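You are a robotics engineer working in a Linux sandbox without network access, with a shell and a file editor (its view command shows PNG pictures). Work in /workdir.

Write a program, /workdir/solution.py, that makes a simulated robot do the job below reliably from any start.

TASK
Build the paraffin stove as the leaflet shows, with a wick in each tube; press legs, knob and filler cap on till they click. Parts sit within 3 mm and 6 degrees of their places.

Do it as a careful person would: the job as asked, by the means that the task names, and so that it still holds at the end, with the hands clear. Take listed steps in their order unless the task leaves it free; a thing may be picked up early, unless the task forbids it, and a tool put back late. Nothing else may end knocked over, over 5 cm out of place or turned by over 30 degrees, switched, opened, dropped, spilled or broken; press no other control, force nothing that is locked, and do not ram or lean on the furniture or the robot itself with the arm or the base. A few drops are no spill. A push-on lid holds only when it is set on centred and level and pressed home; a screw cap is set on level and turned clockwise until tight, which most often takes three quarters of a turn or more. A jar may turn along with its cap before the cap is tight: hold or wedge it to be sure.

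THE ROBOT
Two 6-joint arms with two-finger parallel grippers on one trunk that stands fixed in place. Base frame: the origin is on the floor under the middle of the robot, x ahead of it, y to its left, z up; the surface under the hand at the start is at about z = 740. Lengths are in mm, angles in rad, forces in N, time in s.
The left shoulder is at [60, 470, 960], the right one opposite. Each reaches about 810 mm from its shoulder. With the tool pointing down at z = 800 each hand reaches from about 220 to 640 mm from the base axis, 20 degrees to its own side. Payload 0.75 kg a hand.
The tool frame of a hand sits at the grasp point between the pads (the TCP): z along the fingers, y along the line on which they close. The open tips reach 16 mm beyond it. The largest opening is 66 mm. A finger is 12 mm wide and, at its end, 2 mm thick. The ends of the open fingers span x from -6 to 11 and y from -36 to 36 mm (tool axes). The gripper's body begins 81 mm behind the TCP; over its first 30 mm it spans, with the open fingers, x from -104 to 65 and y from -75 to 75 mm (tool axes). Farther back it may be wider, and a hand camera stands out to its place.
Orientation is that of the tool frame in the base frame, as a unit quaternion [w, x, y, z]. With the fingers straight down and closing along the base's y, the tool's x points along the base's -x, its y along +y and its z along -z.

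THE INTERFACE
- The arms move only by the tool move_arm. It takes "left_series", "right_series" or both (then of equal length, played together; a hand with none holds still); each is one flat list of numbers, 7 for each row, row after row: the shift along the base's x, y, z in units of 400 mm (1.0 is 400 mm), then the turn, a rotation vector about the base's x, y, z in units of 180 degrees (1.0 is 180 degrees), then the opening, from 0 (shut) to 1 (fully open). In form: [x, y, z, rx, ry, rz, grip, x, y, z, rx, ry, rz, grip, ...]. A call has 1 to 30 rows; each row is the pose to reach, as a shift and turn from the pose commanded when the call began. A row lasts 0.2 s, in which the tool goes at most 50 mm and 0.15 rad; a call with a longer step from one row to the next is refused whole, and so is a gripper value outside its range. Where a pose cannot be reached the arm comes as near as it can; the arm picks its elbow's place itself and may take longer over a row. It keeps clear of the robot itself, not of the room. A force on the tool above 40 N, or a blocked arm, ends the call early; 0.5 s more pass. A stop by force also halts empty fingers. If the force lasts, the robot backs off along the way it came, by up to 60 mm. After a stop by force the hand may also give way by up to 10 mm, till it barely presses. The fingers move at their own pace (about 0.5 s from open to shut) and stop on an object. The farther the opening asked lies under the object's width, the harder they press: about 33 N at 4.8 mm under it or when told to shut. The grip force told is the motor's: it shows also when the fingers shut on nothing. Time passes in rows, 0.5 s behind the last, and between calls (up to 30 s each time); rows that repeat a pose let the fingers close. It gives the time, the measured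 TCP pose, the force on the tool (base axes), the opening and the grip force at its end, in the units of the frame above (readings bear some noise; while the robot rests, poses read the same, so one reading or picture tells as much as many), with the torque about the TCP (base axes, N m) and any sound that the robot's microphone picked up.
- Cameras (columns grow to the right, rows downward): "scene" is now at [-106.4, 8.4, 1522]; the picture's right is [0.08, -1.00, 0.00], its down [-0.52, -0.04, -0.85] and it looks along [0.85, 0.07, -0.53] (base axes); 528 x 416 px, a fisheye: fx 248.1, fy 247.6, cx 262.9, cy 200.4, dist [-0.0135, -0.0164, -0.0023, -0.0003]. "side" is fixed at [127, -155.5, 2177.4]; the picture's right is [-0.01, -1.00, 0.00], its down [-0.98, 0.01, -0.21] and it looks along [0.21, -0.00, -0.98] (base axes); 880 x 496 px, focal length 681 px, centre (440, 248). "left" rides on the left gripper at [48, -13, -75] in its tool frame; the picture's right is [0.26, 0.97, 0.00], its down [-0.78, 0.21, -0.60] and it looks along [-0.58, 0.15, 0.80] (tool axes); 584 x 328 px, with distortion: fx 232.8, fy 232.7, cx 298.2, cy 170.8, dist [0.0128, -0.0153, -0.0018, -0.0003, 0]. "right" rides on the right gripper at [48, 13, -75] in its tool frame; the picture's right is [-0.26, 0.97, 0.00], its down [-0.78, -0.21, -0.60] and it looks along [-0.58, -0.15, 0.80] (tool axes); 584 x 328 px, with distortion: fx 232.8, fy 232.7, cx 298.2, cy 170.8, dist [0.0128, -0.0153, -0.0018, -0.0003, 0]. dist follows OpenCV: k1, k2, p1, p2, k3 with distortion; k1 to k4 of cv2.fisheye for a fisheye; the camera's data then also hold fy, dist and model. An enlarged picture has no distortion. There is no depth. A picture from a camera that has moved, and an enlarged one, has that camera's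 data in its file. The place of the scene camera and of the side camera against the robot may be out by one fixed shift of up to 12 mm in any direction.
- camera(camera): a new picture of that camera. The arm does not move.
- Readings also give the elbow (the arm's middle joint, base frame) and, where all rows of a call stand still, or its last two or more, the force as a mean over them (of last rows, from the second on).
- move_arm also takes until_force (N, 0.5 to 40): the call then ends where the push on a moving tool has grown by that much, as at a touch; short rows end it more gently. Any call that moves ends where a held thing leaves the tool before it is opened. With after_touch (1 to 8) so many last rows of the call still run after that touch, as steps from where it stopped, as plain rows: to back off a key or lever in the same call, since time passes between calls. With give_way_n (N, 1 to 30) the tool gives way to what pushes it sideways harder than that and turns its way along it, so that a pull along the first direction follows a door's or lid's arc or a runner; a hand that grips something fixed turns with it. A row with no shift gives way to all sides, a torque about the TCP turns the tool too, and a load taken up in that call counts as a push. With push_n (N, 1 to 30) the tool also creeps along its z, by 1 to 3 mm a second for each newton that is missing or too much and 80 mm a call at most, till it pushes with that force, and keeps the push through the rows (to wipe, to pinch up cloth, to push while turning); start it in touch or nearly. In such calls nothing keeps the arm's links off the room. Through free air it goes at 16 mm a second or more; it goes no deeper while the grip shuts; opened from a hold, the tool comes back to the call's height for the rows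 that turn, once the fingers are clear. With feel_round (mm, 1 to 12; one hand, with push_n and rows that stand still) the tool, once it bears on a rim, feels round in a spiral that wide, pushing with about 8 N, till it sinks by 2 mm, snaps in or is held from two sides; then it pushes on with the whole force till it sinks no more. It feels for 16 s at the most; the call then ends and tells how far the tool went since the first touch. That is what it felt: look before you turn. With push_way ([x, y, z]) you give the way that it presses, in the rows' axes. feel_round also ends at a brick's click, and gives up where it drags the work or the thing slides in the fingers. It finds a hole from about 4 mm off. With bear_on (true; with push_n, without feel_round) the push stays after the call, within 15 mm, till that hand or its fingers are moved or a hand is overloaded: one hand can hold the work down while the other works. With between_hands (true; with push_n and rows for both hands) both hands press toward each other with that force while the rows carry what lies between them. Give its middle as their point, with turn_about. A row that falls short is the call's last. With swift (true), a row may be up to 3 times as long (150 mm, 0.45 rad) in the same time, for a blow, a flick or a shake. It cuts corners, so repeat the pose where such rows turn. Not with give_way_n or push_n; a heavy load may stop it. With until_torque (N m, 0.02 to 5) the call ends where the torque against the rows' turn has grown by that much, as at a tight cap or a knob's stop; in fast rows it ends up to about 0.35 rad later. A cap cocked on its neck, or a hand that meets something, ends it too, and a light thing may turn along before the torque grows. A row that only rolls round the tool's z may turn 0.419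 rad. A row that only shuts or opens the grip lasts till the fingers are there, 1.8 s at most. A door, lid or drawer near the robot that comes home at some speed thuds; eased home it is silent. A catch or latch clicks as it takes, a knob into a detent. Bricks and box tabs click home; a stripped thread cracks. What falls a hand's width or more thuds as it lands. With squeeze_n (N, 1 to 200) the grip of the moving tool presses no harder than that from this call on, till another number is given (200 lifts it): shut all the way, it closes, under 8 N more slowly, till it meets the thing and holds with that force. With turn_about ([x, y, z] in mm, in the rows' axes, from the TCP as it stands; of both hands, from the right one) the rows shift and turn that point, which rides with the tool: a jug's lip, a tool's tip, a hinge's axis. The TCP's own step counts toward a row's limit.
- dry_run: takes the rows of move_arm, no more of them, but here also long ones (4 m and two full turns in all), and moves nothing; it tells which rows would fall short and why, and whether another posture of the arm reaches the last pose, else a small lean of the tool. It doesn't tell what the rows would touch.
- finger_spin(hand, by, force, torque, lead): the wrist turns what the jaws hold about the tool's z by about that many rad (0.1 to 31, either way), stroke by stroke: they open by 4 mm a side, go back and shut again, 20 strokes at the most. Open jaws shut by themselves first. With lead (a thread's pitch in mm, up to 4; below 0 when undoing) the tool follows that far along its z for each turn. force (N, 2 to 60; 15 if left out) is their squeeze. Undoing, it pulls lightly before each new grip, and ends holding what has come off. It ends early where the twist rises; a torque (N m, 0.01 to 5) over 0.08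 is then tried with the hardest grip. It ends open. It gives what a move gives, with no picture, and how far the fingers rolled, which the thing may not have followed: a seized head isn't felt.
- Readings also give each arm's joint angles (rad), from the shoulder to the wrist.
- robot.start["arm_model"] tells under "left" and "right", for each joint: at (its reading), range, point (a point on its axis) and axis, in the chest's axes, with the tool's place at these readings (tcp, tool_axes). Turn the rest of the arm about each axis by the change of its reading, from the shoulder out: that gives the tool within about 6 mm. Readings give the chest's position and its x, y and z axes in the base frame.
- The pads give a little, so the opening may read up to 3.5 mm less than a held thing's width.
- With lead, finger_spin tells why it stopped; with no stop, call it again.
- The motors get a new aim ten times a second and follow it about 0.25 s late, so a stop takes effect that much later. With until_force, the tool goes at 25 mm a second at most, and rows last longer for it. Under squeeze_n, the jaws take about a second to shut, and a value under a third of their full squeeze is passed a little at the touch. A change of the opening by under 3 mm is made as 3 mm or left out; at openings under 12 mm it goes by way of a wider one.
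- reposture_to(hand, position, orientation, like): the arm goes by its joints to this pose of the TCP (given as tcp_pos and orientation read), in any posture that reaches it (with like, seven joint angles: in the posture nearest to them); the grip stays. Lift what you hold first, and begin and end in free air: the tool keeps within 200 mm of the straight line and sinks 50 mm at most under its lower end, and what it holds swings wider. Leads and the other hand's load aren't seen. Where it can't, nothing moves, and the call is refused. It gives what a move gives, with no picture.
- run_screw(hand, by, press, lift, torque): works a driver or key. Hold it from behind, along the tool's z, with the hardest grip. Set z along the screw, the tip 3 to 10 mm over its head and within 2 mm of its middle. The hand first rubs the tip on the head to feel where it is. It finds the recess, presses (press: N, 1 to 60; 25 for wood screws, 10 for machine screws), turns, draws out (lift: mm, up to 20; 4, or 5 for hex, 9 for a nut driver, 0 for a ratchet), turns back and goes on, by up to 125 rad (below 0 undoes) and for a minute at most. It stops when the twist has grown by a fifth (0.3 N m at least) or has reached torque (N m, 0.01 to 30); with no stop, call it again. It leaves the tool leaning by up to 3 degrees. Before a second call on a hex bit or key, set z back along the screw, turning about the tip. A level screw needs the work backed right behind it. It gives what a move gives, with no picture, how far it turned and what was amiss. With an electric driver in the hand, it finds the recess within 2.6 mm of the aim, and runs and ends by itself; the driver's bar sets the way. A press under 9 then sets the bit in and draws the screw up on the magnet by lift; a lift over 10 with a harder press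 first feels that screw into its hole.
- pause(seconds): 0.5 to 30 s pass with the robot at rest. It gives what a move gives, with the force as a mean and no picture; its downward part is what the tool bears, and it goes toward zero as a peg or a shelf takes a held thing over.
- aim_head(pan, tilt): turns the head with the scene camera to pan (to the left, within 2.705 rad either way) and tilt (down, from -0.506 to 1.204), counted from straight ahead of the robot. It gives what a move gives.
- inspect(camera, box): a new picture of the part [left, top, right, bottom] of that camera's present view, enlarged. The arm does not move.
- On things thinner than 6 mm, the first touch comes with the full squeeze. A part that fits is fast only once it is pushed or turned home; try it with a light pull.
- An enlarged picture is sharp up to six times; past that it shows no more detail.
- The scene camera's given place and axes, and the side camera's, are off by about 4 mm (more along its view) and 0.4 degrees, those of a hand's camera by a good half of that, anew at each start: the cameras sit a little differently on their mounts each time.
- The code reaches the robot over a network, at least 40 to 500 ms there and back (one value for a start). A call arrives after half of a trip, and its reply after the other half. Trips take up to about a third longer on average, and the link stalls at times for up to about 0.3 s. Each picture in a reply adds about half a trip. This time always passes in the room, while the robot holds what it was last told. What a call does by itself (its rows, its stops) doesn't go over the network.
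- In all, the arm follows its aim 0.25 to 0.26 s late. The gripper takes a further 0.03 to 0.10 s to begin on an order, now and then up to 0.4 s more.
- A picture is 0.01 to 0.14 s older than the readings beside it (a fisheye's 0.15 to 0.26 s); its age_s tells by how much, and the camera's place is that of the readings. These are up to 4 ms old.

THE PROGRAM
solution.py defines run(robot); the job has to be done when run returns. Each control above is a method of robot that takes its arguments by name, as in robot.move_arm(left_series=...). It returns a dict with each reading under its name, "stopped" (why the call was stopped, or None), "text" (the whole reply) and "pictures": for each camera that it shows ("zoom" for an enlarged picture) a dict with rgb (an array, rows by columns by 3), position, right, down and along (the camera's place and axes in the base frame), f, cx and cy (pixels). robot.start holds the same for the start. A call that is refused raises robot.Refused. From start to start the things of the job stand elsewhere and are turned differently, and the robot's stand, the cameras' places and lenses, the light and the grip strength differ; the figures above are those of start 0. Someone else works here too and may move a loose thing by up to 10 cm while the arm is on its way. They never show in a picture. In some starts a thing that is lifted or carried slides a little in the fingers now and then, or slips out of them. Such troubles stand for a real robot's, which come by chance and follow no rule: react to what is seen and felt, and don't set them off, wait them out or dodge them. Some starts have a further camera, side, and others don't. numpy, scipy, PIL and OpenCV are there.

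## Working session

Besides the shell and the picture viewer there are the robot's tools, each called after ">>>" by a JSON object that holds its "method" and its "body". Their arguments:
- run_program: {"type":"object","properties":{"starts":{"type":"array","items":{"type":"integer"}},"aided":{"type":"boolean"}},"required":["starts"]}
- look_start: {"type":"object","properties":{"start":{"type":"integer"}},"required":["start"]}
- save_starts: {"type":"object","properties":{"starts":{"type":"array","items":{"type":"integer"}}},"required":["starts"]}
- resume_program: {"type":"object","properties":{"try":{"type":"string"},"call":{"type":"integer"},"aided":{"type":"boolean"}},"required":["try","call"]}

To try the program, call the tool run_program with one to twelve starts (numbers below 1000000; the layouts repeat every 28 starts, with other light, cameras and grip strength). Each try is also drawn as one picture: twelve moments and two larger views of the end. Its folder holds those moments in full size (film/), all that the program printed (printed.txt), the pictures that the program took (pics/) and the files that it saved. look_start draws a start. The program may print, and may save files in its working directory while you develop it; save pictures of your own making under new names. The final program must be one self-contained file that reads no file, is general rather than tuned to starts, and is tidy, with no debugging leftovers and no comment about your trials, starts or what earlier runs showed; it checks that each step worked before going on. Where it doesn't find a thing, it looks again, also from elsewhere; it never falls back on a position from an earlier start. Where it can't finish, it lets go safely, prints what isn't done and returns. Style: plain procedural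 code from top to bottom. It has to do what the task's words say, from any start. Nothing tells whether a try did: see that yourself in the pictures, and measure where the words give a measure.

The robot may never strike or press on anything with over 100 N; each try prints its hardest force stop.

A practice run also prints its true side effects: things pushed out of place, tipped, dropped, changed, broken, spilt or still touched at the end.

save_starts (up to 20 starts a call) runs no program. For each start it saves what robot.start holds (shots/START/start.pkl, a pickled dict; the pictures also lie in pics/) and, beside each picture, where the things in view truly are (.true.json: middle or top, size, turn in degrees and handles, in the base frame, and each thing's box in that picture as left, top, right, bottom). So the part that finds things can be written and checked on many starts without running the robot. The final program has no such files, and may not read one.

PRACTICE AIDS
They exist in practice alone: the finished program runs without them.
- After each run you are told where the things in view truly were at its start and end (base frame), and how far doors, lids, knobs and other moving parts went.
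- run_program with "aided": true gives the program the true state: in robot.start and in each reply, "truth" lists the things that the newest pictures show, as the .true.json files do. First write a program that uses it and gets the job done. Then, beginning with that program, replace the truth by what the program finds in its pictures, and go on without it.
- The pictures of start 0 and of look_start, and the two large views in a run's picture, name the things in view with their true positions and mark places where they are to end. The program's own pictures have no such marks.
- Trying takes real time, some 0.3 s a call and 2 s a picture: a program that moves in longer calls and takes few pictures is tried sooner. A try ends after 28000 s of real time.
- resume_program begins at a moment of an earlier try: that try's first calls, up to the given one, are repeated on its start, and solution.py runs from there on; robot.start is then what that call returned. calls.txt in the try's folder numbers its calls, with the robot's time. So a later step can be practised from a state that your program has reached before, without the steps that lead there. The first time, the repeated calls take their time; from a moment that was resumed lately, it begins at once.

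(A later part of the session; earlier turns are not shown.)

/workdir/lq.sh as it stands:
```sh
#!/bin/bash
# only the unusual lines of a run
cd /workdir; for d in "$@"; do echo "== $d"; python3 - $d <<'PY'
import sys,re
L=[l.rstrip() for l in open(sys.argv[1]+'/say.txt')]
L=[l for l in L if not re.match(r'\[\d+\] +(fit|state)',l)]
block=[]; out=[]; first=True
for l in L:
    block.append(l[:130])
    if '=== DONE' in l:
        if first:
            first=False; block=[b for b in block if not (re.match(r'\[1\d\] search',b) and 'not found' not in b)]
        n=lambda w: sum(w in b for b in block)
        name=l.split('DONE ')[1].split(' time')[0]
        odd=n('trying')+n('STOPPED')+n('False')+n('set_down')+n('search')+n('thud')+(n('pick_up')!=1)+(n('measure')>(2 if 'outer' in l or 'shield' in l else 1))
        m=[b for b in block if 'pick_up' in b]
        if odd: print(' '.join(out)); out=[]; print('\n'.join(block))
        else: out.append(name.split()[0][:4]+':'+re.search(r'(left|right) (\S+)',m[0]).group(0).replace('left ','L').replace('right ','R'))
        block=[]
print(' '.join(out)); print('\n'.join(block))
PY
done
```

>>> {"method": "run_program", "body": {"starts": [30,32,34,35,37,41,43,47]}}

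```text
start 30: the program ran to its end; ended at 952 s after 686 calls; force stops 0; side effects: none; picture: runs/029_start30/film.png
truly, at the start (base frame, mm): stove tank middle [482.0, -109.0, 819.0], turned -92.0 degrees; glass fibre wick middle [330.0, 230.0, 793.0], turned -92.0 degrees; glass fibre wick middle [329.0, 194.0, 793.0], turned -92.0 degrees; glass fibre wick middle [328.0, 158.0, 793.0], turned -92.0 degrees; glass fibre wick middle [327.0, 122.0, 793.0], turned -92.0 degrees; glass fibre wick middle [375.0, 229.0, 793.0], turned -92.0 degrees; glass fibre wick middle [374.0, 193.0, 793.0], turned -92.0 degrees; glass fibre wick middle [373.0, 157.0, 793.0], turned -92.0 degrees; glass fibre wick middle [372.0, 121.0, 793.0], turned -92.0 degrees; inner sleeve middle [411.0, -282.0, 794.0], turned -92.0 degrees; outer sleeve middle [408.0, -506.0, 794.0], turned -127.0 degrees; wind shield middle [534.0, -340.0, 798.0], turned -92.0 degrees; flame spreader middle [320.0, -305.0, 766.0], turned -92.0 degrees; pot stand middle [517.0, 145.0, 775.0], turned -92.0 degrees; stove leg middle [325.0, 70.0, 840.0], turned -92.0 degrees; stove leg middle [324.0, 30.0, 840.0], turned -92.0 degrees
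truly, at the end (base frame, mm): stove tank middle [483.0, -109.0, 819.0], turned -91.0 degrees; glass fibre wick middle [499.0, -144.0, 855.0], turned -35.0 degrees; glass fibre wick middle [471.0, -144.0, 855.0], turned -71.0 degrees; glass fibre wick middle [450.0, -123.0, 855.0], turned -64.0 degrees; glass fibre wick middle [521.0, -124.0, 855.0], turned -121.0 degrees; glass fibre wick middle [521.0, -94.0, 855.0], turned -69.0 degrees; glass fibre wick middle [501.0, -74.0, 855.0], turned -60.0 degrees; glass fibre wick middle [471.0, -73.0, 855.0], turned -62.0 degrees; glass fibre wick middle [450.0, -94.0, 855.0], turned -61.0 degrees; inner sleeve middle [486.0, -108.0, 920.0], turned -61.0 degrees; outer sleeve middle [486.0, -108.0, 923.0], turned -64.0 degrees; wind shield middle [486.0, -107.0, 924.0], turned -61.0 degrees; flame spreader middle [487.0, -108.0, 969.0], turned -106.0 degrees; pot stand middle [485.0, -108.0, 991.0], turned 149.0 degrees; stove leg middle [443.0, -31.0, 903.0], turned -64.0 degrees; stove leg middle [440.0, -184.0, 903.0], turned -122.0 degrees
the stove is built

start 32: the program ran to its end; ended at 1196 s after 643 calls; force stops 0; side effects: none; picture: runs/029_start32/film.png
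truly, at the start (base frame, mm): stove tank middle [486.0, -56.0, 819.0], turned -92.0 degrees; glass fibre wick middle [333.0, 283.0, 793.0], turned -92.0 degrees; glass fibre wick middle [332.0, 247.0, 793.0], turned -92.0 degrees; glass fibre wick middle [331.0, 211.0, 793.0], turned -92.0 degrees; glass fibre wick middle [330.0, 175.0, 793.0], turned -92.0 degrees; glass fibre wick middle [378.0, 282.0, 793.0], turned -92.0 degrees; glass fibre wick middle [377.0, 246.0, 793.0], turned -92.0 degrees; glass fibre wick middle [376.0, 210.0, 793.0], turned -92.0 degrees; glass fibre wick middle [375.0, 174.0, 793.0], turned -92.0 degrees; inner sleeve middle [414.0, -229.0, 794.0], turned -92.0 degrees; outer sleeve middle [353.0, -445.0, 795.0], turned 115.0 degrees; wind shield middle [572.0, -293.0, 798.0], turned 42.0 degrees; flame spreader middle [323.0, -252.0, 766.0], turned -92.0 degrees; pot stand middle [521.0, 198.0, 775.0], turned -92.0 degrees; stove leg middle [329.0, 123.0, 840.0], turned -92.0 degrees; stove leg middle [328.0, 83.0, 840.0], turned -92.0 degrees
truly, at the end (base frame, mm): stove tank middle [486.0, -56.0, 819.0], turned -92.0 degrees; glass fibre wick middle [525.0, -42.0, 855.0], turned -69.0 degrees; glass fibre wick middle [502.0, -92.0, 855.0], turned -63.0 degrees; glass fibre wick middle [475.0, -20.0, 855.0], turned -75.0 degrees; glass fibre wick middle [452.0, -70.0, 855.0], turned -50.0 degrees; glass fibre wick middle [523.0, -72.0, 855.0], turned -80.0 degrees; glass fibre wick middle [505.0, -22.0, 855.0], turned -82.0 degrees; glass fibre wick middle [473.0, -91.0, 855.0], turned -58.0 degrees; glass fibre wick middle [453.0, -41.0, 855.0], turned -45.0 degrees; inner sleeve middle [489.0, -56.0, 920.0], turned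 -91.0 degrees; outer sleeve middle [489.0, -56.0, 923.0], turned -152.0 degrees; wind shield middle [488.0, -55.0, 924.0], turned 76.0 degrees; flame spreader middle [489.0, -56.0, 969.0], turned -122.0 degrees; pot stand middle [487.0, -57.0, 991.0], turned -92.0 degrees; stove leg middle [447.0, 21.0, 903.0], turned -61.0 degrees; stove leg middle [443.0, -131.0, 903.0], turned -118.0 degrees
the stove is built

start 34: the program ran to its end; ended at 1249 s after 730 calls; force stops 0; side effects: none; picture: runs/029_start34/film.png
truly, at the start (base frame, mm): stove tank middle [490.0, -54.0, 819.0], turned -91.0 degrees; glass fibre wick middle [333.0, 283.0, 793.0], turned -91.0 degrees; glass fibre wick middle [333.0, 247.0, 793.0], turned -91.0 degrees; glass fibre wick middle [332.0, 211.0, 793.0], turned -91.0 degrees; glass fibre wick middle [331.0, 175.0, 793.0], turned -91.0 degrees; glass fibre wick middle [378.0, 282.0, 793.0], turned -91.0 degrees; glass fibre wick middle [378.0, 246.0, 793.0], turned -91.0 degrees; glass fibre wick middle [377.0, 210.0, 793.0], turned -91.0 degrees; glass fibre wick middle [376.0, 174.0, 793.0], turned -91.0 degrees; inner sleeve middle [420.0, -228.0, 794.0], turned -91.0 degrees; outer sleeve middle [342.0, -421.0, 797.0], turned 175.0 degrees; wind shield middle [577.0, -355.0, 798.0], turned 173.0 degrees; flame spreader middle [329.0, -252.0, 766.0], turned -91.0 degrees; pot stand middle [522.0, 200.0, 775.0], turned -91.0 degrees; stove leg middle [331.0, 123.0, 840.0], turned -91.0 degrees; stove leg middle [330.0, 83.0, 840.0], turned -91.0 degrees
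truly, at the end (base frame, mm): stove tank middle [490.0, -54.0, 819.0], turned -91.0 degrees; glass fibre wick middle [528.0, -40.0, 855.0], turned -76.0 degrees; glass fibre wick middle [508.0, -19.0, 855.0], turned -67.0 degrees; glass fibre wick middle [478.0, -18.0, 855.0], turned -74.0 degrees; glass fibre wick middle [457.0, -39.0, 855.0], turned -115.0 degrees; glass fibre wick middle [528.0, -70.0, 855.0], turned -67.0 degrees; glass fibre wick middle [506.0, -90.0, 855.0], turned -67.0 degrees; glass fibre wick middle [477.0, -89.0, 855.0], turned -65.0 degrees; glass fibre wick middle [456.0, -68.0, 855.0], turned -51.0 degrees; inner sleeve middle [493.0, -54.0, 920.0], turned -61.0 degrees; outer sleeve middle [493.0, -55.0, 923.0], turned -167.0 degrees; wind shield middle [493.0, -54.0, 924.0], turned -160.0 degrees; flame spreader middle [492.0, -55.0, 969.0], turned -135.0 degrees; pot stand middle [491.0, -54.0, 991.0], turned -90.0 degrees; stove leg middle [450.0, 22.0, 903.0], turned -72.0 degrees; stove leg middle [448.0, -130.0, 903.0], turned -117.0 degrees
the stove is built

start 35: the program ran to its end; ended at 995 s after 696 calls; force stops 0; side effects: none; picture: runs/029_start35/film.png
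truly, at the start (base frame, mm): stove tank middle [480.0, -70.0, 819.0], turned -90.0 degrees; glass fibre wick middle [318.0, 265.0, 793.0], turned -90.0 degrees; glass fibre wick middle [318.0, 229.0, 793.0], turned -90.0 degrees; glass fibre wick middle [318.0, 193.0, 793.0], turned -90.0 degrees; glass fibre wick middle [318.0, 157.0, 793.0], turned -90.0 degrees; glass fibre wick middle [363.0, 265.0, 793.0], turned -90.0 degrees; glass fibre wick middle [363.0, 229.0, 793.0], turned -90.0 degrees; glass fibre wick middle [363.0, 193.0, 793.0], turned -90.0 degrees; glass fibre wick middle [363.0, 157.0, 793.0], turned -90.0 degrees; inner sleeve middle [410.0, -290.0, 794.0], turned 134.0 degrees; outer sleeve middle [386.0, -477.0, 793.0], turned -38.0 degrees; wind shield middle [568.0, -338.0, 798.0], turned 155.0 degrees; flame spreader middle [323.0, -270.0, 766.0], turned -90.0 degrees; pot stand middle [508.0, 185.0, 775.0], turned -90.0 degrees; stove leg middle [318.0, 105.0, 840.0], turned -90.0 degrees; stove leg middle [318.0, 65.0, 840.0], turned -90.0 degrees
truly, at the end (base frame, mm): stove tank middle [481.0, -70.0, 819.0], turned -90.0 degrees; glass fibre wick middle [519.0, -55.0, 855.0], turned -70.0 degrees; glass fibre wick middle [498.0, -34.0, 855.0], turned -65.0 degrees; glass fibre wick middle [468.0, -35.0, 855.0], turned -103.0 degrees; glass fibre wick middle [449.0, -55.0, 855.0], turned -127.0 degrees; glass fibre wick middle [519.0, -84.0, 855.0], turned -72.0 degrees; glass fibre wick middle [498.0, -105.0, 855.0], turned -76.0 degrees; glass fibre wick middle [468.0, -105.0, 855.0], turned -10.0 degrees; glass fibre wick middle [449.0, -84.0, 855.0], turned -54.0 degrees; inner sleeve middle [484.0, -69.0, 920.0], turned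 164.0 degrees; outer sleeve middle [484.0, -69.0, 923.0], turned 42.0 degrees; wind shield middle [484.0, -70.0, 924.0], turned -174.0 degrees; flame spreader middle [483.0, -69.0, 969.0], turned -100.0 degrees; pot stand middle [482.0, -70.0, 991.0], turned -90.0 degrees; stove leg middle [440.0, 6.0, 903.0], turned -71.0 degrees; stove leg middle [440.0, -146.0, 903.0], turned -114.0 degrees
the stove is built

start 37: the program ran to its end; ended at 992 s after 681 calls; force stops 0; side effects: none; picture: runs/029_start37/film.png
truly, at the start (base frame, mm): stove tank middle [488.0, -34.0, 819.0], turned -91.0 degrees; glass fibre wick middle [329.0, 303.0, 793.0], turned -91.0 degrees; glass fibre wick middle [329.0, 267.0, 793.0], turned -91.0 degrees; glass fibre wick middle [328.0, 231.0, 793.0], turned -91.0 degrees; glass fibre wick middle [328.0, 195.0, 793.0], turned -91.0 degrees; glass fibre wick middle [374.0, 303.0, 793.0], turned -91.0 degrees; glass fibre wick middle [374.0, 267.0, 793.0], turned -91.0 degrees; glass fibre wick middle [373.0, 231.0, 793.0], turned -91.0 degrees; glass fibre wick middle [373.0, 195.0, 793.0], turned -91.0 degrees; inner sleeve middle [414.0, -245.0, 794.0], turned -27.0 degrees; outer sleeve middle [366.0, -355.0, 797.0], turned -170.0 degrees; wind shield middle [573.0, -357.0, 798.0], turned 109.0 degrees; flame spreader middle [329.0, -232.0, 766.0], turned -91.0 degrees; pot stand middle [518.0, 221.0, 775.0], turned -91.0 degrees; stove leg middle [328.0, 143.0, 840.0], turned -91.0 degrees; stove leg middle [327.0, 103.0, 840.0], turned -91.0 degrees
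truly, at the end (base frame, mm): stove tank middle [489.0, -35.0, 819.0], turned -90.0 degrees; glass fibre wick middle [527.0, -19.0, 855.0], turned -74.0 degrees; glass fibre wick middle [507.0, 1.0, 855.0], turned -76.0 degrees; glass fibre wick middle [477.0, 1.0, 855.0], turned -73.0 degrees; glass fibre wick middle [456.0, -20.0, 855.0], turned -109.0 degrees; glass fibre wick middle [528.0, -49.0, 855.0], turned -73.0 degrees; glass fibre wick middle [507.0, -70.0, 855.0], turned -59.0 degrees; glass fibre wick middle [478.0, -71.0, 855.0], turned -49.0 degrees; glass fibre wick middle [457.0, -50.0, 855.0], turned -51.0 degrees; inner sleeve middle [492.0, -34.0, 920.0], turned 4.0 degrees; outer sleeve middle [493.0, -34.0, 923.0], turned -135.0 degrees; wind shield middle [493.0, -34.0, 924.0], turned 160.0 degrees; flame spreader middle [492.0, -34.0, 969.0], turned -47.0 degrees; pot stand middle [492.0, -34.0, 991.0], turned -89.0 degrees; stove leg middle [448.0, 41.0, 903.0], turned -67.0 degrees; stove leg middle [449.0, -111.0, 903.0], turned -116.0 degrees
trying again: the knob is no longer where it was
the stove is built

start 41: the program ran to its end; ended at 1011 s after 644 calls; force stops 0; side effects: none; picture: runs/029_start41/film.png
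truly, at the start (base frame, mm): stove tank middle [534.0, -22.0, 819.0], turned -91.0 degrees; glass fibre wick middle [379.0, 316.0, 793.0], turned -91.0 degrees; glass fibre wick middle [378.0, 280.0, 793.0], turned -91.0 degrees; glass fibre wick middle [377.0, 244.0, 793.0], turned -91.0 degrees; glass fibre wick middle [377.0, 208.0, 793.0], turned -91.0 degrees; glass fibre wick middle [424.0, 315.0, 793.0], turned -91.0 degrees; glass fibre wick middle [423.0, 279.0, 793.0], turned -91.0 degrees; glass fibre wick middle [422.0, 243.0, 793.0], turned -91.0 degrees; glass fibre wick middle [422.0, 207.0, 793.0], turned -91.0 degrees; inner sleeve middle [463.0, -195.0, 794.0], turned -91.0 degrees; outer sleeve middle [457.0, -339.0, 797.0], turned 102.0 degrees; wind shield middle [685.0, -283.0, 796.0], turned -28.0 degrees; flame spreader middle [373.0, -219.0, 766.0], turned -91.0 degrees; pot stand middle [567.0, 232.0, 775.0], turned -91.0 degrees; stove leg middle [375.0, 156.0, 840.0], turned -91.0 degrees; stove leg middle [375.0, 116.0, 840.0], turned -91.0 degrees
truly, at the end (base frame, mm): stove tank middle [535.0, -22.0, 819.0], turned -91.0 degrees; glass fibre wick middle [573.0, -38.0, 855.0], turned -75.0 degrees; glass fibre wick middle [552.0, 13.0, 855.0], turned -75.0 degrees; glass fibre wick middle [523.0, 13.0, 855.0], turned -83.0 degrees; glass fibre wick middle [502.0, -36.0, 855.0], turned -122.0 degrees; glass fibre wick middle [573.0, -8.0, 855.0], turned -72.0 degrees; glass fibre wick middle [552.0, -58.0, 855.0], turned -62.0 degrees; glass fibre wick middle [522.0, -58.0, 855.0], turned -54.0 degrees; glass fibre wick middle [501.0, -7.0, 855.0], turned -44.0 degrees; inner sleeve middle [538.0, -21.0, 920.0], turned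 -45.0 degrees; outer sleeve middle [538.0, -22.0, 923.0], turned 84.0 degrees; wind shield middle [536.0, -22.0, 924.0], turned -1.0 degrees; flame spreader middle [539.0, -21.0, 969.0], turned -120.0 degrees; pot stand middle [537.0, -22.0, 991.0], turned 150.0 degrees; stove leg middle [494.0, 54.0, 903.0], turned -67.0 degrees; stove leg middle [493.0, -98.0, 903.0], turned -106.0 degrees
the stove is built

start 43: the program ran to its end; ended at 1228 s after 793 calls; force stops 0; side effects: none; picture: runs/029_start43/film.png
truly, at the start (base frame, mm): stove tank middle [530.0, -20.0, 819.0], turned -90.0 degrees; glass fibre wick middle [368.0, 315.0, 793.0], turned -90.0 degrees; glass fibre wick middle [368.0, 279.0, 793.0], turned -90.0 degrees; glass fibre wick middle [368.0, 243.0, 793.0], turned -90.0 degrees; glass fibre wick middle [368.0, 207.0, 793.0], turned -90.0 degrees; glass fibre wick middle [413.0, 315.0, 793.0], turned -90.0 degrees; glass fibre wick middle [413.0, 279.0, 793.0], turned -90.0 degrees; glass fibre wick middle [413.0, 243.0, 793.0], turned -90.0 degrees; glass fibre wick middle [413.0, 207.0, 793.0], turned -90.0 degrees; inner sleeve middle [463.0, -195.0, 794.0], turned -90.0 degrees; outer sleeve middle [490.0, -378.0, 797.0], turned 176.0 degrees; wind shield middle [665.0, -265.0, 798.0], turned 129.0 degrees; flame spreader middle [373.0, -220.0, 766.0], turned -90.0 degrees; pot stand middle [558.0, 235.0, 775.0], turned -90.0 degrees; stove leg middle [368.0, 155.0, 840.0], turned -90.0 degrees; stove leg middle [368.0, 115.0, 840.0], turned -90.0 degrees
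truly, at the end (base frame, mm): stove tank middle [553.0, -40.0, 819.0], turned -89.0 degrees; glass fibre wick middle [592.0, -25.0, 855.0], turned -65.0 degrees; glass fibre wick middle [569.0, -4.0, 855.0], turned -72.0 degrees; glass fibre wick middle [540.0, -4.0, 855.0], turned -67.0 degrees; glass fibre wick middle [520.0, -25.0, 855.0], turned -50.0 degrees; glass fibre wick middle [591.0, -54.0, 855.0], turned -64.0 degrees; glass fibre wick middle [571.0, -76.0, 855.0], turned -55.0 degrees; glass fibre wick middle [541.0, -75.0, 855.0], turned -67.0 degrees; glass fibre wick middle [520.0, -55.0, 855.0], turned -59.0 degrees; inner sleeve middle [556.0, -40.0, 920.0], turned -44.0 degrees; outer sleeve middle [557.0, -40.0, 923.0], turned 159.0 degrees; wind shield middle [555.0, -40.0, 924.0], turned 138.0 degrees; flame spreader middle [556.0, -40.0, 969.0], turned -44.0 degrees; pot stand middle [554.0, -39.0, 991.0], turned -89.0 degrees; stove leg middle [513.0, -117.0, 903.0], turned -100.0 degrees; stove leg middle [511.0, 36.0, 903.0], turned -67.0 degrees
trying again: the right arm could not be calibrated
trying again: the leg has slipped out of the fingers
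the stove is built

start 47: the program ran to its end; ended at 1148 s after 657 calls; force stops 0; side effects: none; picture: runs/029_start47/film.png
truly, at the start (base frame, mm): stove tank middle [480.0, 45.0, 819.0], turned -89.0 degrees; glass fibre wick middle [310.0, 376.0, 793.0], turned -89.0 degrees; glass fibre wick middle [311.0, 340.0, 793.0], turned -89.0 degrees; glass fibre wick middle [312.0, 304.0, 793.0], turned -89.0 degrees; glass fibre wick middle [312.0, 268.0, 793.0], turned -89.0 degrees; glass fibre wick middle [355.0, 377.0, 793.0], turned -89.0 degrees; glass fibre wick middle [356.0, 341.0, 793.0], turned -89.0 degrees; glass fibre wick middle [357.0, 305.0, 793.0], turned -89.0 degrees; glass fibre wick middle [357.0, 269.0, 793.0], turned -89.0 degrees; inner sleeve middle [417.0, -132.0, 794.0], turned -89.0 degrees; outer sleeve middle [410.0, -232.0, 797.0], turned 6.0 degrees; wind shield middle [609.0, -245.0, 798.0], turned -159.0 degrees; flame spreader middle [292.0, -175.0, 766.0], turned 177.0 degrees; pot stand middle [502.0, 301.0, 775.0], turned -89.0 degrees; stove leg middle [314.0, 216.0, 840.0], turned -89.0 degrees; stove leg middle [315.0, 176.0, 840.0], turned -89.0 degrees
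truly, at the end (base frame, mm): stove tank middle [480.0, 45.0, 819.0], turned -89.0 degrees; glass fibre wick middle [518.0, 32.0, 855.0], turned -116.0 degrees; glass fibre wick middle [497.0, 81.0, 855.0], turned -97.0 degrees; glass fibre wick middle [467.0, 81.0, 855.0], turned -82.0 degrees; glass fibre wick middle [447.0, 30.0, 855.0], turned -98.0 degrees; glass fibre wick middle [518.0, 61.0, 855.0], turned -97.0 degrees; glass fibre wick middle [498.0, 11.0, 855.0], turned -76.0 degrees; glass fibre wick middle [469.0, 10.0, 855.0], turned -95.0 degrees; glass fibre wick middle [446.0, 59.0, 855.0], turned -46.0 degrees; inner sleeve middle [484.0, 45.0, 920.0], turned -74.0 degrees; outer sleeve middle [484.0, 46.0, 923.0], turned -13.0 degrees; wind shield middle [484.0, 46.0, 924.0], turned -163.0 degrees; flame spreader middle [484.0, 46.0, 969.0], turned 147.0 degrees; pot stand middle [483.0, 46.0, 991.0], turned -88.0 degrees; stove leg middle [571.0, 47.0, 903.0], turned -99.0 degrees; stove leg middle [437.0, 120.0, 903.0], turned -65.0 degrees
the stove is built
```

```bash
cd /workdir && ./lq.sh runs/029_start* | cut -c1-125 | grep -v "real time\|SOUND heard: snap\|press True\|^$\|=== DONE\|stove is built" | sed 's/ width.*//' 
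```

```text
== runs/029_start30
fill:R-2.5 knob:R-5.6 wick:R-2.4 wick:L-5.0 wick:L-7.2 wick:L-1.6 wick:L-6.2 wick:L-1.1 wick:L-2.8
[402] pick_up wick left -1.0 t60d h73
[413] measure [ 7.59 -2.94 76.73] [-1.4  -0.81]
[416] measure [-2.36 -1.01 70.6 ] [ 0.62 -0.33]
[420] enter True [-0.67  1.31 55.94] [ 0.02 -0.27] [-1.3, 6.2, -1.4]
[425] seated True wick [-0.09  0.01 -0.01] [-0.23 -0.25]
inne:R0.0 oute:R-1.2 wind:R-2.2 flam:R0.6 leg:R-2.0 leg:L-0.6 leg:R0.1
[634] pick_up pot stand left -1.0 t0u h-1
[652] pick_up pot stand right 0.3 t90d h2
[661] measure [ 0.26 -3.49 19.63] [0.06 1.24]
[663] enter True [-0.43  0.28  2.95] [ 0.53 -0.39] [-5.0, -1.0, -6.0]
[673] seated True pot stand [-0.06 -0.16 -2.82] [ 0.04 -0.17]
== runs/029_start32
fill:R-2.3 knob:R0.4 wick:L-5.9 wick:L-2.1 wick:L-4.5 wick:L-1.1 wick:L-2.7 wick:L-1.0 wick:L-1.8 wick:L-1.4 inne:R-0.0
[423] pick_up outer sleeve right -2.2 t28u h79
[432] measure [ -3.57   6.63 109.66] [ 0.26 -5.46]
[436] measure [ -1.16   1.7  100.18] [-0.39 -0.71]
[440] measure [-0.66  0.6  19.55] [-0.18  0.19]
[443] enter True [1.97 0.98 0.75] [-0.43 -0.22] [-1.8, -3.3, -2.3]
[448] seated True outer sleeve [ 1.36  1.6  -0.27] [-0.38 -0.34]
wind:R-2.1 flam:R0.4 leg:R-3.0 leg:L-0.4 leg:R0.0
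[599] pick_up pot stand left -0.3 t0d h-1
[616] pick_up pot stand right -0.8 t90d h2
[625] measure [-0.55 -4.6  21.15] [-0.19  0.96]
[630] enter True [ 0.22 -0.24  3.3 ] [ 0.28 -0.17] [-3.2, -0.9, -4.5]
[635] seated True pot stand [-1.18 -0.19 -1.28] [ 0.31 -0.18]
== runs/029_start34
fill:R-3.2 knob:R-10.5
[188] pick_up wick left -4.6 t60d h73
[208] measure [ 7.3  -3.42 75.34] [0.27 0.09]
[220] measure [ 0.08 -0.08 78.48] [-0.06  0.68]
[222] enter True [-0.87  0.49 54.76] [ 0.46 -0.09] [-4.2, 5.8, -2.1]
[227] seated True wick [ 0.09 -0.27 -0.  ] [ 0.14 -0.06]
wick:L-2.1
[263] pick_up wick left -3.9 t60d h73
[274] measure [ 7.16 -1.68 71.83] [0.11 0.24]
[281] measure [ 0.17 -1.12 77.75] [0.26 0.31]
[283] enter True [-0.02 -1.03 61.01] [0.05 0.17] [-7.2, 11.1, -2.6]
[288] seated True wick [-0.28 -0.52  0.01] [-0.36  0.3 ]
wick:L-1.2 wick:L-2.5 wick:L-1.0
[383] pick_up wick left -1.7 t60d h73
[392] measure [ 6.17 -1.82 71.76] [0.71 0.04]
[395] measure [ 0.67 -2.26 76.24] [0.03 0.14]
[401] enter True [-0.73 -0.08 56.72] [ 0.09 -0.02] [-1.3, 4.0, -2.3]
[406] seated True wick [-0.26  0.04  0.04] [-0.22  0.15]
wick:L-0.9 inne:R-0.1
[471] pick_up outer sleeve right -3.0 t40d h79
[480] measure [  2.16  -0.68 107.05] [-3.22 -1.51]
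[484] measure [ 0.17  0.2  18.18] [-0.01 -1.05]
[486] enter True [-0.2   1.77  2.03] [-0.16 -0.47] [2.5, 2.6, 0.9]
[494] seated False outer sleeve [ 1.2  -3.14  4.48] [-1.16  2.31]
[504] pick_up outer sleeve right -1.3 t28u h79
[513] measure [  1.52   0.85 102.23] [-2.05 -2.17]
[517] measure [-1.55 -1.23 18.4 ] [-0.03  0.07]
[519] enter True [1.64 0.39 0.86] [-0.53 -0.12] [10.3, 11.1, 4.9]
[524] seated True outer sleeve [ 0.55 -0.36  0.46] [-0.29 -0.05]
wind:R-2.9 flam:R0.1
[589] pick_up leg right -3.8 t50d h161
[607] measure [ 5.72  2.46 35.66] [-1.85 -0.85]
[613] measure [-1.35  1.42 35.74] [-0.03 -0.49]
[615] enter True [-1.63 -0.79 13.76] [0.08 0.2 ] [0.8, 0.4, -1.2]
leg:L-0.3 leg:R-0.2
[686] pick_up pot stand left 0.1 t0d h-4
[702] pick_up pot stand right -0.7 t90d h2
[711] measure [-1.02 -4.52 23.27] [0.31 1.11]
[714] enter True [1.57 0.08 6.18] [-0.27 -0.45] [6.9, 1.8, -6.2]
[719] seated True pot stand [-1.16 -0.29 -2.26] [-0.06 -0.36]
== runs/029_start35
fill:R-2.7 knob:R-5.3
[178] pick_up wick left -5.0 t60d h73
[193] measure [ 5.87 -2.22 77.9 ] [-1.09  0.56]
[202] measure [ 0.3   1.34 74.2 ] [0.33 0.37]
[205] enter True [ 0.75 -0.29 58.6 ] [ 0.08 -0.08] [-0.1, 0.3, -0.7]
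[210] seated True wick [-0.22 -0.14 -1.35] [-0.04  0.4 ]
wick:L-2.5
[249] pick_up wick left -4.0 t60d h73
[260] measure [ 3.04 -3.82 76.54] [-0.55  0.15]
[270] enter False [ 1.07  2.22 62.95] [-0.43  0.58] [3.7, -6.0, 0.4]
[279] measure [ 0.54 -0.2  74.64] [0.18 0.37]
[282] enter True [-0.04  0.05 57.36] [-0.05  0.11] [2.7, -5.0, -0.4]
[287] seated True wick [ 0.36  0.05 -0.  ] [-0.58  0.19]
wick:L-1.2 wick:L-3.5 wick:L-1.1
[377] pick_up wick left -1.8 t60d h73
[392] measure [ 7.14 -2.04 79.68] [-1.23  1.19]
[398] measure [-1.11 -1.78 76.26] [0.24 0.17]
[400] enter True [-1.21  1.01 55.58] [ 0.34 -0.09] [-1.5, 6.9, -3.4]
[405] seated True wick [ 0.33  0.26 -1.4 ] [0.16 0.31]
wick:L-1.1 inne:R-0.0 oute:R-2.1 wind:R-2.1 flam:R0.4 leg:R-3.1 leg:L-0.1 leg:R0.0
[637] pick_up pot stand left -0.2 t0d h-1
[655] pick_up pot stand right -0.4 t90u h2
[666] measure [ 2.21 -6.96 20.75] [-0.2  1.3]
[672] measure [-0.68  1.27 24.05] [-0.4  -0.31]
[678] enter True [ 1.45 -0.76  5.93] [-0.41 -0.41] [-1.2, -1.2, -4.8]
[687] seated True pot stand [-0.75 -1.18 -1.95] [ 0.   -0.42]
== runs/029_start37
[112] pick_up filler cap left -4.5 t20d h14
[123] set_down filler cap [309.8  -43.85 752.25] [0. 0. 1.]
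[136] pick_up filler cap right -4.5 t30u h11
[147] measure [-0.19  0.02 17.39] [-0.16 -0.77]
[151] enter True [ 0.04 -0.29  4.72] [-0.1 -0. ] [7.4, 3.4, 0.6]
trying again: the knob is no longer where it was
[179] search knob [309. -52. 762.] [0.23 0.97 0.06]
[195] pick_up knob right -4.8 t75d h14
[204] measure [-1.22 -1.   21.23] [1.03 0.61]
[206] enter True [0.09 0.36 4.46] [0.16 0.01] [-0.7, 1.9, -2.8]
wick:L-4.8 wick:L-1.8 wick:L-3.7 wick:L-1.2 wick:L-2.3 wick:L-1.0 wick:L-1.7 wick:L-1.1 inne:R-0.1 oute:R-2.8
[497] pick_up wind shield right -3.1 t40u h81
[503] measure [ -5.19  -1.94 109.51] [-0.67  0.12]
[507] measure [ 6.65 -0.56 19.98] [-4.76 -0.66]
[511] measure [-1.48 -2.66 19.28] [0.08 0.23]
[513] enter True [0.91 0.64 0.33] [-0.2  -0.11] [-3.3, -4.5, -4.2]
[518] seated True wind shield [-0.1   0.66  0.09] [0.06 0.15]
flam:R-0.1 leg:R-4.7 leg:L-0.3 leg:R0.0
[636] pick_up pot stand left -0.1 t0d h-1
[655] pick_up pot stand right -0.0 t90d h2
[665] measure [ 2.42 -1.75 20.3 ] [0.4  0.89]
[668] enter True [0.33 0.46 5.38] [-0.06 -0.42] [2.7, 1.3, -4.9]
[673] seated True pot stand [-0.55 -0.3  -2.53] [-0.07 -0.45]
== runs/029_start41
fill:R-8.4 knob:R-3.5 wick:L-5.6 wick:L-2.0 wick:L-3.7 wick:L-1.2 wick:L-2.2 wick:L-1.0 wick:L-1.3
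[374] pick_up wick left -1.4 t60d h73
[381] measure [ 6.24  0.4  72.57] [-0.69 -0.49]
[384] measure [-0.91 -0.1  75.44] [-0.04  0.04]
[387] enter True [-0.43  0.01 58.63] [ 0.08 -0.06] [-1.0, 3.0, -1.4]
[392] seated True wick [-0.37 -0.04  0.13] [-0.28  0.06]
inne:R-0.3 oute:R-4.9
[455] pick_up wind shield right -3.3 t50d h81
[461] measure [  0.44   6.35 108.27] [-1.15 -5.29]
[468] measure [  0.54  -0.22 106.63] [-0.27  0.1 ]
[472] measure [ 0.42  0.07 20.02] [-0.13 -0.14]
[474] enter True [-0.07  1.52  0.33] [-0.07 -0.42] [2.3, 1.7, 1.0]
[479] seated True wind shield [-0.39  0.15  0.17] [ 0.1  -0.05]
flam:R-0.5 leg:R-8.2 leg:L-0.0 leg:R0.3
[597] pick_up pot stand left -0.0 t0d h-1
[614] pick_up pot stand right -2.3 t90d h2
[624] measure [-3.08 -0.   21.46] [1.61 1.13]
[627] enter True [-0.4   0.59  3.41] [-0.25  0.01] [1.2, 1.5, -6.7]
[632] seated True pot stand [-0.09  0.17 -0.93] [ 0.23 -0.19]
== runs/029_start43
trying again: the right arm could not be calibrated
[204] pick_up filler cap right -6.6 t50d h11
[214] measure [ 1.   -1.13 22.33] [-0.57  0.3 ]
[218] enter True [0.3  0.33 5.29] [-0.49 -0.17] [7.3, 3.7, -2.2]
knob:R-3.3 wick:L-8.0 wick:L-4.4 wick:L-7.3 wick:L-1.7 wick:L-5.0 wick:L-1.0 wick:L-1.9 wick:L-1.2 inne:R-0.4 oute:R-5.2
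[571] pick_up wind shield right -3.4 t50d h81
[579] measure [  3.69  -5.22 112.  ] [-2.63 -0.71]
[583] measure [  1.26   0.25 106.78] [0.54 0.15]
[589] measure [ 1.17 -0.6  18.67] [-0.62 -0.5 ]
[592] enter True [ 1.31  0.43 -0.09] [-0.15 -0.27] [6.7, 5.3, -0.6]
[597] seated True wind shield [ 0.59 -0.51 -0.23] [0.06 0.01]
flam:R-0.7
[636] pick_up leg right -8.9 t60u h167
[650] measure [-6.26 -5.5  31.71] [2.25 1.74]
[657] measure [ 1.02  0.41 34.45] [-0.35 -0.09]
[661] enter True [-1.9  -0.51  9.89] [0.28 0.22] [1.0, 0.5, -3.5]
[676] STOPPED move_arm stopped in row 7 (left hand): the held thing left the tool; the commanded pose is now the measured one
trying again: the leg has slipped out of the fingers
[686] pick_up leg left -0.0 t40u h161
[695] measure [-0.56  0.52 33.43] [ 0.55 -0.22]
[697] enter True [ 1.21  0.46 15.93] [-0.18  0.17] [-6.9, 7.1, -5.1]
leg:R0.7
[746] pick_up pot stand left -0.8 t0d h-1
[765] pick_up pot stand right -0.9 t90d h2
[774] measure [-0.93 -0.66 22.35] [-0.13  0.96]
[778] enter True [0.51 0.56 4.06] [ 0.07 -0.49] [3.0, -0.2, -6.3]
[783] seated True pot stand [-0.89  0.96 -1.14] [ 0.35 -0.29]
== runs/029_start47
fill:R-8.1
[155] pick_up knob left -7.5 t90u h12
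[162] set_down knob [328.12  13.95 760.74] [-0.96  0.27 -0.  ]
[174] pick_up knob right -5.0 t75u h14
[185] measure [ 1.56 -1.07 24.22] [0.54 0.6 ]
[188] enter True [-0.5  -0.91  3.97] [-0.15  0.24] [0.0, -1.2, -2.5]
wick:L-2.4 wick:L-1.4 wick:L-1.9 wick:L-0.6 wick:L-0.9 wick:L-0.9 wick:L-1.7 wick:L-1.6 inne:L0.7 oute:R-7.1 wind:R-4.5 flam:
```

```bash
cd /workdir && wc src/*.py && cat build.sh && cat src/i_main.py
```

```text
  153   782  5324 src/a_core.py
  187  1648 10670 src/b_shapes.py
  253  1748 12788 src/c_vision.py
  319  1878 14270 src/d_motion.py
   86   628  5029 src/dbg.py
   79   497  3762 src/e_calib.py
  260  1626 12220 src/f_find.py
  224  1803 13040 src/g_plan.py
  385  2232 17304 src/h_work.py
  148   667  5571 src/i_main.py
 2094 13509 99978 total
#!/bin/bash
cd /workdir; cat src/[a-z]_*.py src/dbg.py > lib.py
[ -n "$1" ] && cat lib.py dev/common.py $1 > solution.py
python3 -c "import ast;ast.parse(open('solution.py').read())"
# ---------------------------------------------------------------- the job

STEPS = ([('filler cap', shift(*NECK, 62.5)), ('knob', shift(*PIN, 88))]
         + [('wick', shift(*TUBES[i], 62)) for i in (7, 0, 6, 1, 5, 2, 4, 3)]
         + [(name, shift(0, 0, 126)) for name in ('inner sleeve', 'outer sleeve', 'wind shield')]
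         + [('flame spreader', shift(0, 0, 203))] + [('leg', shift(*p, 62)) for p in SOCKETS]
         + [('pot stand', shift(0, 0, 228))])


ATTEMPTS = 10


def prepare():
    """Calibrates both arms and the scene camera on the tank; starts over if the tank is moved meanwhile."""
    for _ in range(3):
        WORLD.tank_guess, WORLD.errors, WORLD.views = WORLD.tank.pose, np.zeros(40), []
        try:
            for arm in WORLD.arms:
                calibrate(arm)
                park(arm)
            return align_scene()
        except Trouble as trouble:
            print('trying again:', trouble)
            for arm in WORLD.arms:
                park(arm)
            find_stove()
    raise Trouble('the arms could not be calibrated')


def loose(name):
    return [t for t in WORLD.things if t.name == name and t not in WORLD.built]


def seat_for(name, nominal):
    """The seat in the base frame; the flame spreader's follows the inner sleeve half way."""
    seat = WORLD.tank.pose @ nominal
    for part in WORLD.built:
        if name == 'flame spreader' and part.shape is INNER:
            seat[:2, 3] = (seat[:2, 3] + carry(part.pose, INNER.height * UP)[:2]) / 2
    return seat


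def fetch(choices, seat):
    """Takes the handiest of these parts into a hand; tells whether that grip is meant for the seat. Of like parts
    a hand prefers those on its own side, which leaves the others to the other hand."""
    plans = []
    for thing in sorted(choices, key=lambda t: t.tumbled):
        if thing.tumbled and any(plan.merit > -8 for plan in plans):
            break
        WORLD.current = thing
        if not thing.examined and (thing.tumbled or thing.shape is CAP):
            examine(thing)
        plans += filter(None, [plan_transfer(thing, seat)])
    middle = np.mean([t.pose[1, 3] for t in choices])
    best = direct = max(plans, default=None, key=lambda p: p.merit - 2 * p.thing.failures
                        + (p.thing.pose[1, 3] - middle) * p.arm.shoulder[1] / 12000)
    if direct is None or direct.merit < (-8.5 if thing.shape is STAND else -12):
        thing = direct.thing if direct else thing
        detour = plan_offer(thing) if thing.shape is STAND else plan_stopover(thing, seat)
        if detour and (direct is None or detour.merit > direct.merit + 5 + 4 * thing.detours):
            best = detour
    if best is None:
        thing.examined = False
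        examine(thing)
        raise Trouble(f'the {thing.name} cannot be gripped where it is')
    WORLD.current = best.thing
    pick_up(best)
    return best is direct


def back_off():
    """Takes the hands out of tight spots; a part that has clicked stays where it is."""
    for arm in WORLD.arms:
        try:
            if arm.load and arm.load.fast:
                release(arm)
            withdraw(arm)
        except Trouble as trouble:
            print('while backing off:', trouble)


def attempt(name, nominal):
    """One go at a part, from wherever it is; tells whether the part then sits in its place."""
    find_missing()
    thing, direct = WORLD.current, True
    if thing and not thing.arm and not thing.shape.craft.press and in_place(thing, seat_for(name, nominal)):
        return seated(thing, seat_for(name, nominal))
    if thing is None or thing.arm is None:
        in_the_way = [t for t in loose(name) if norm((t.pose - WORLD.tank.pose)[:2, 3]) < TANK.radius]
        direct = fetch(in_the_way or loose(name), seat_for(name, nominal))
    follow_stove()
    seat, thing = seat_for(name, nominal), WORLD.current
    plan = plan_place(thing, seat) if direct and thing.failures % 4 < 3 else None
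    if plan:
        put_in(thing, seat, plan.postures)
        return thing.fast or seated(thing, seat)
    thing.detours += 1
    if thing.shape is STAND:
        hand_over(thing, seat)
    else:
        set_down(thing, seat)
    return False


def install(name, nominal):
    """Fits one part, and starts over if a step fails."""
    WORLD.current = None
    for _ in range(ATTEMPTS):
        try:
            done = attempt(name, nominal)
        except Trouble as trouble:
            print('trying again:', trouble)
            back_off()
            done = WORLD.current is not None and WORLD.current.fast
        thing = WORLD.current
        if done:
            if thing.fast or thing.shape is WICK:
                thing.pose = seat_for(name, nominal)
            return WORLD.built.append(thing)
        if thing:
            thing.failures += 1
    raise Trouble(f'the {name} could not be fitted')


def clear_away():
    """Sets down what a hand still holds and takes both hands away."""
    back_off()
    for arm in WORLD.arms:
        try:
            if arm.load:
                set_down(arm.load, None)
            park(arm)
        except (Trouble, WORLD.robot.Refused) as trouble:
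            print('while clearing away:', trouble)


def run(robot):
    steps = list(STEPS)
    try:
        begin(robot)
        prepare()
        while steps:
            install(*steps[0])
            steps.pop(0)
        print('the stove is built')
    except (Trouble, robot.Refused) as trouble:
        print(f'stopped: {trouble}; not fitted:', ', '.join(name for name, _ in steps))
    clear_away()
```

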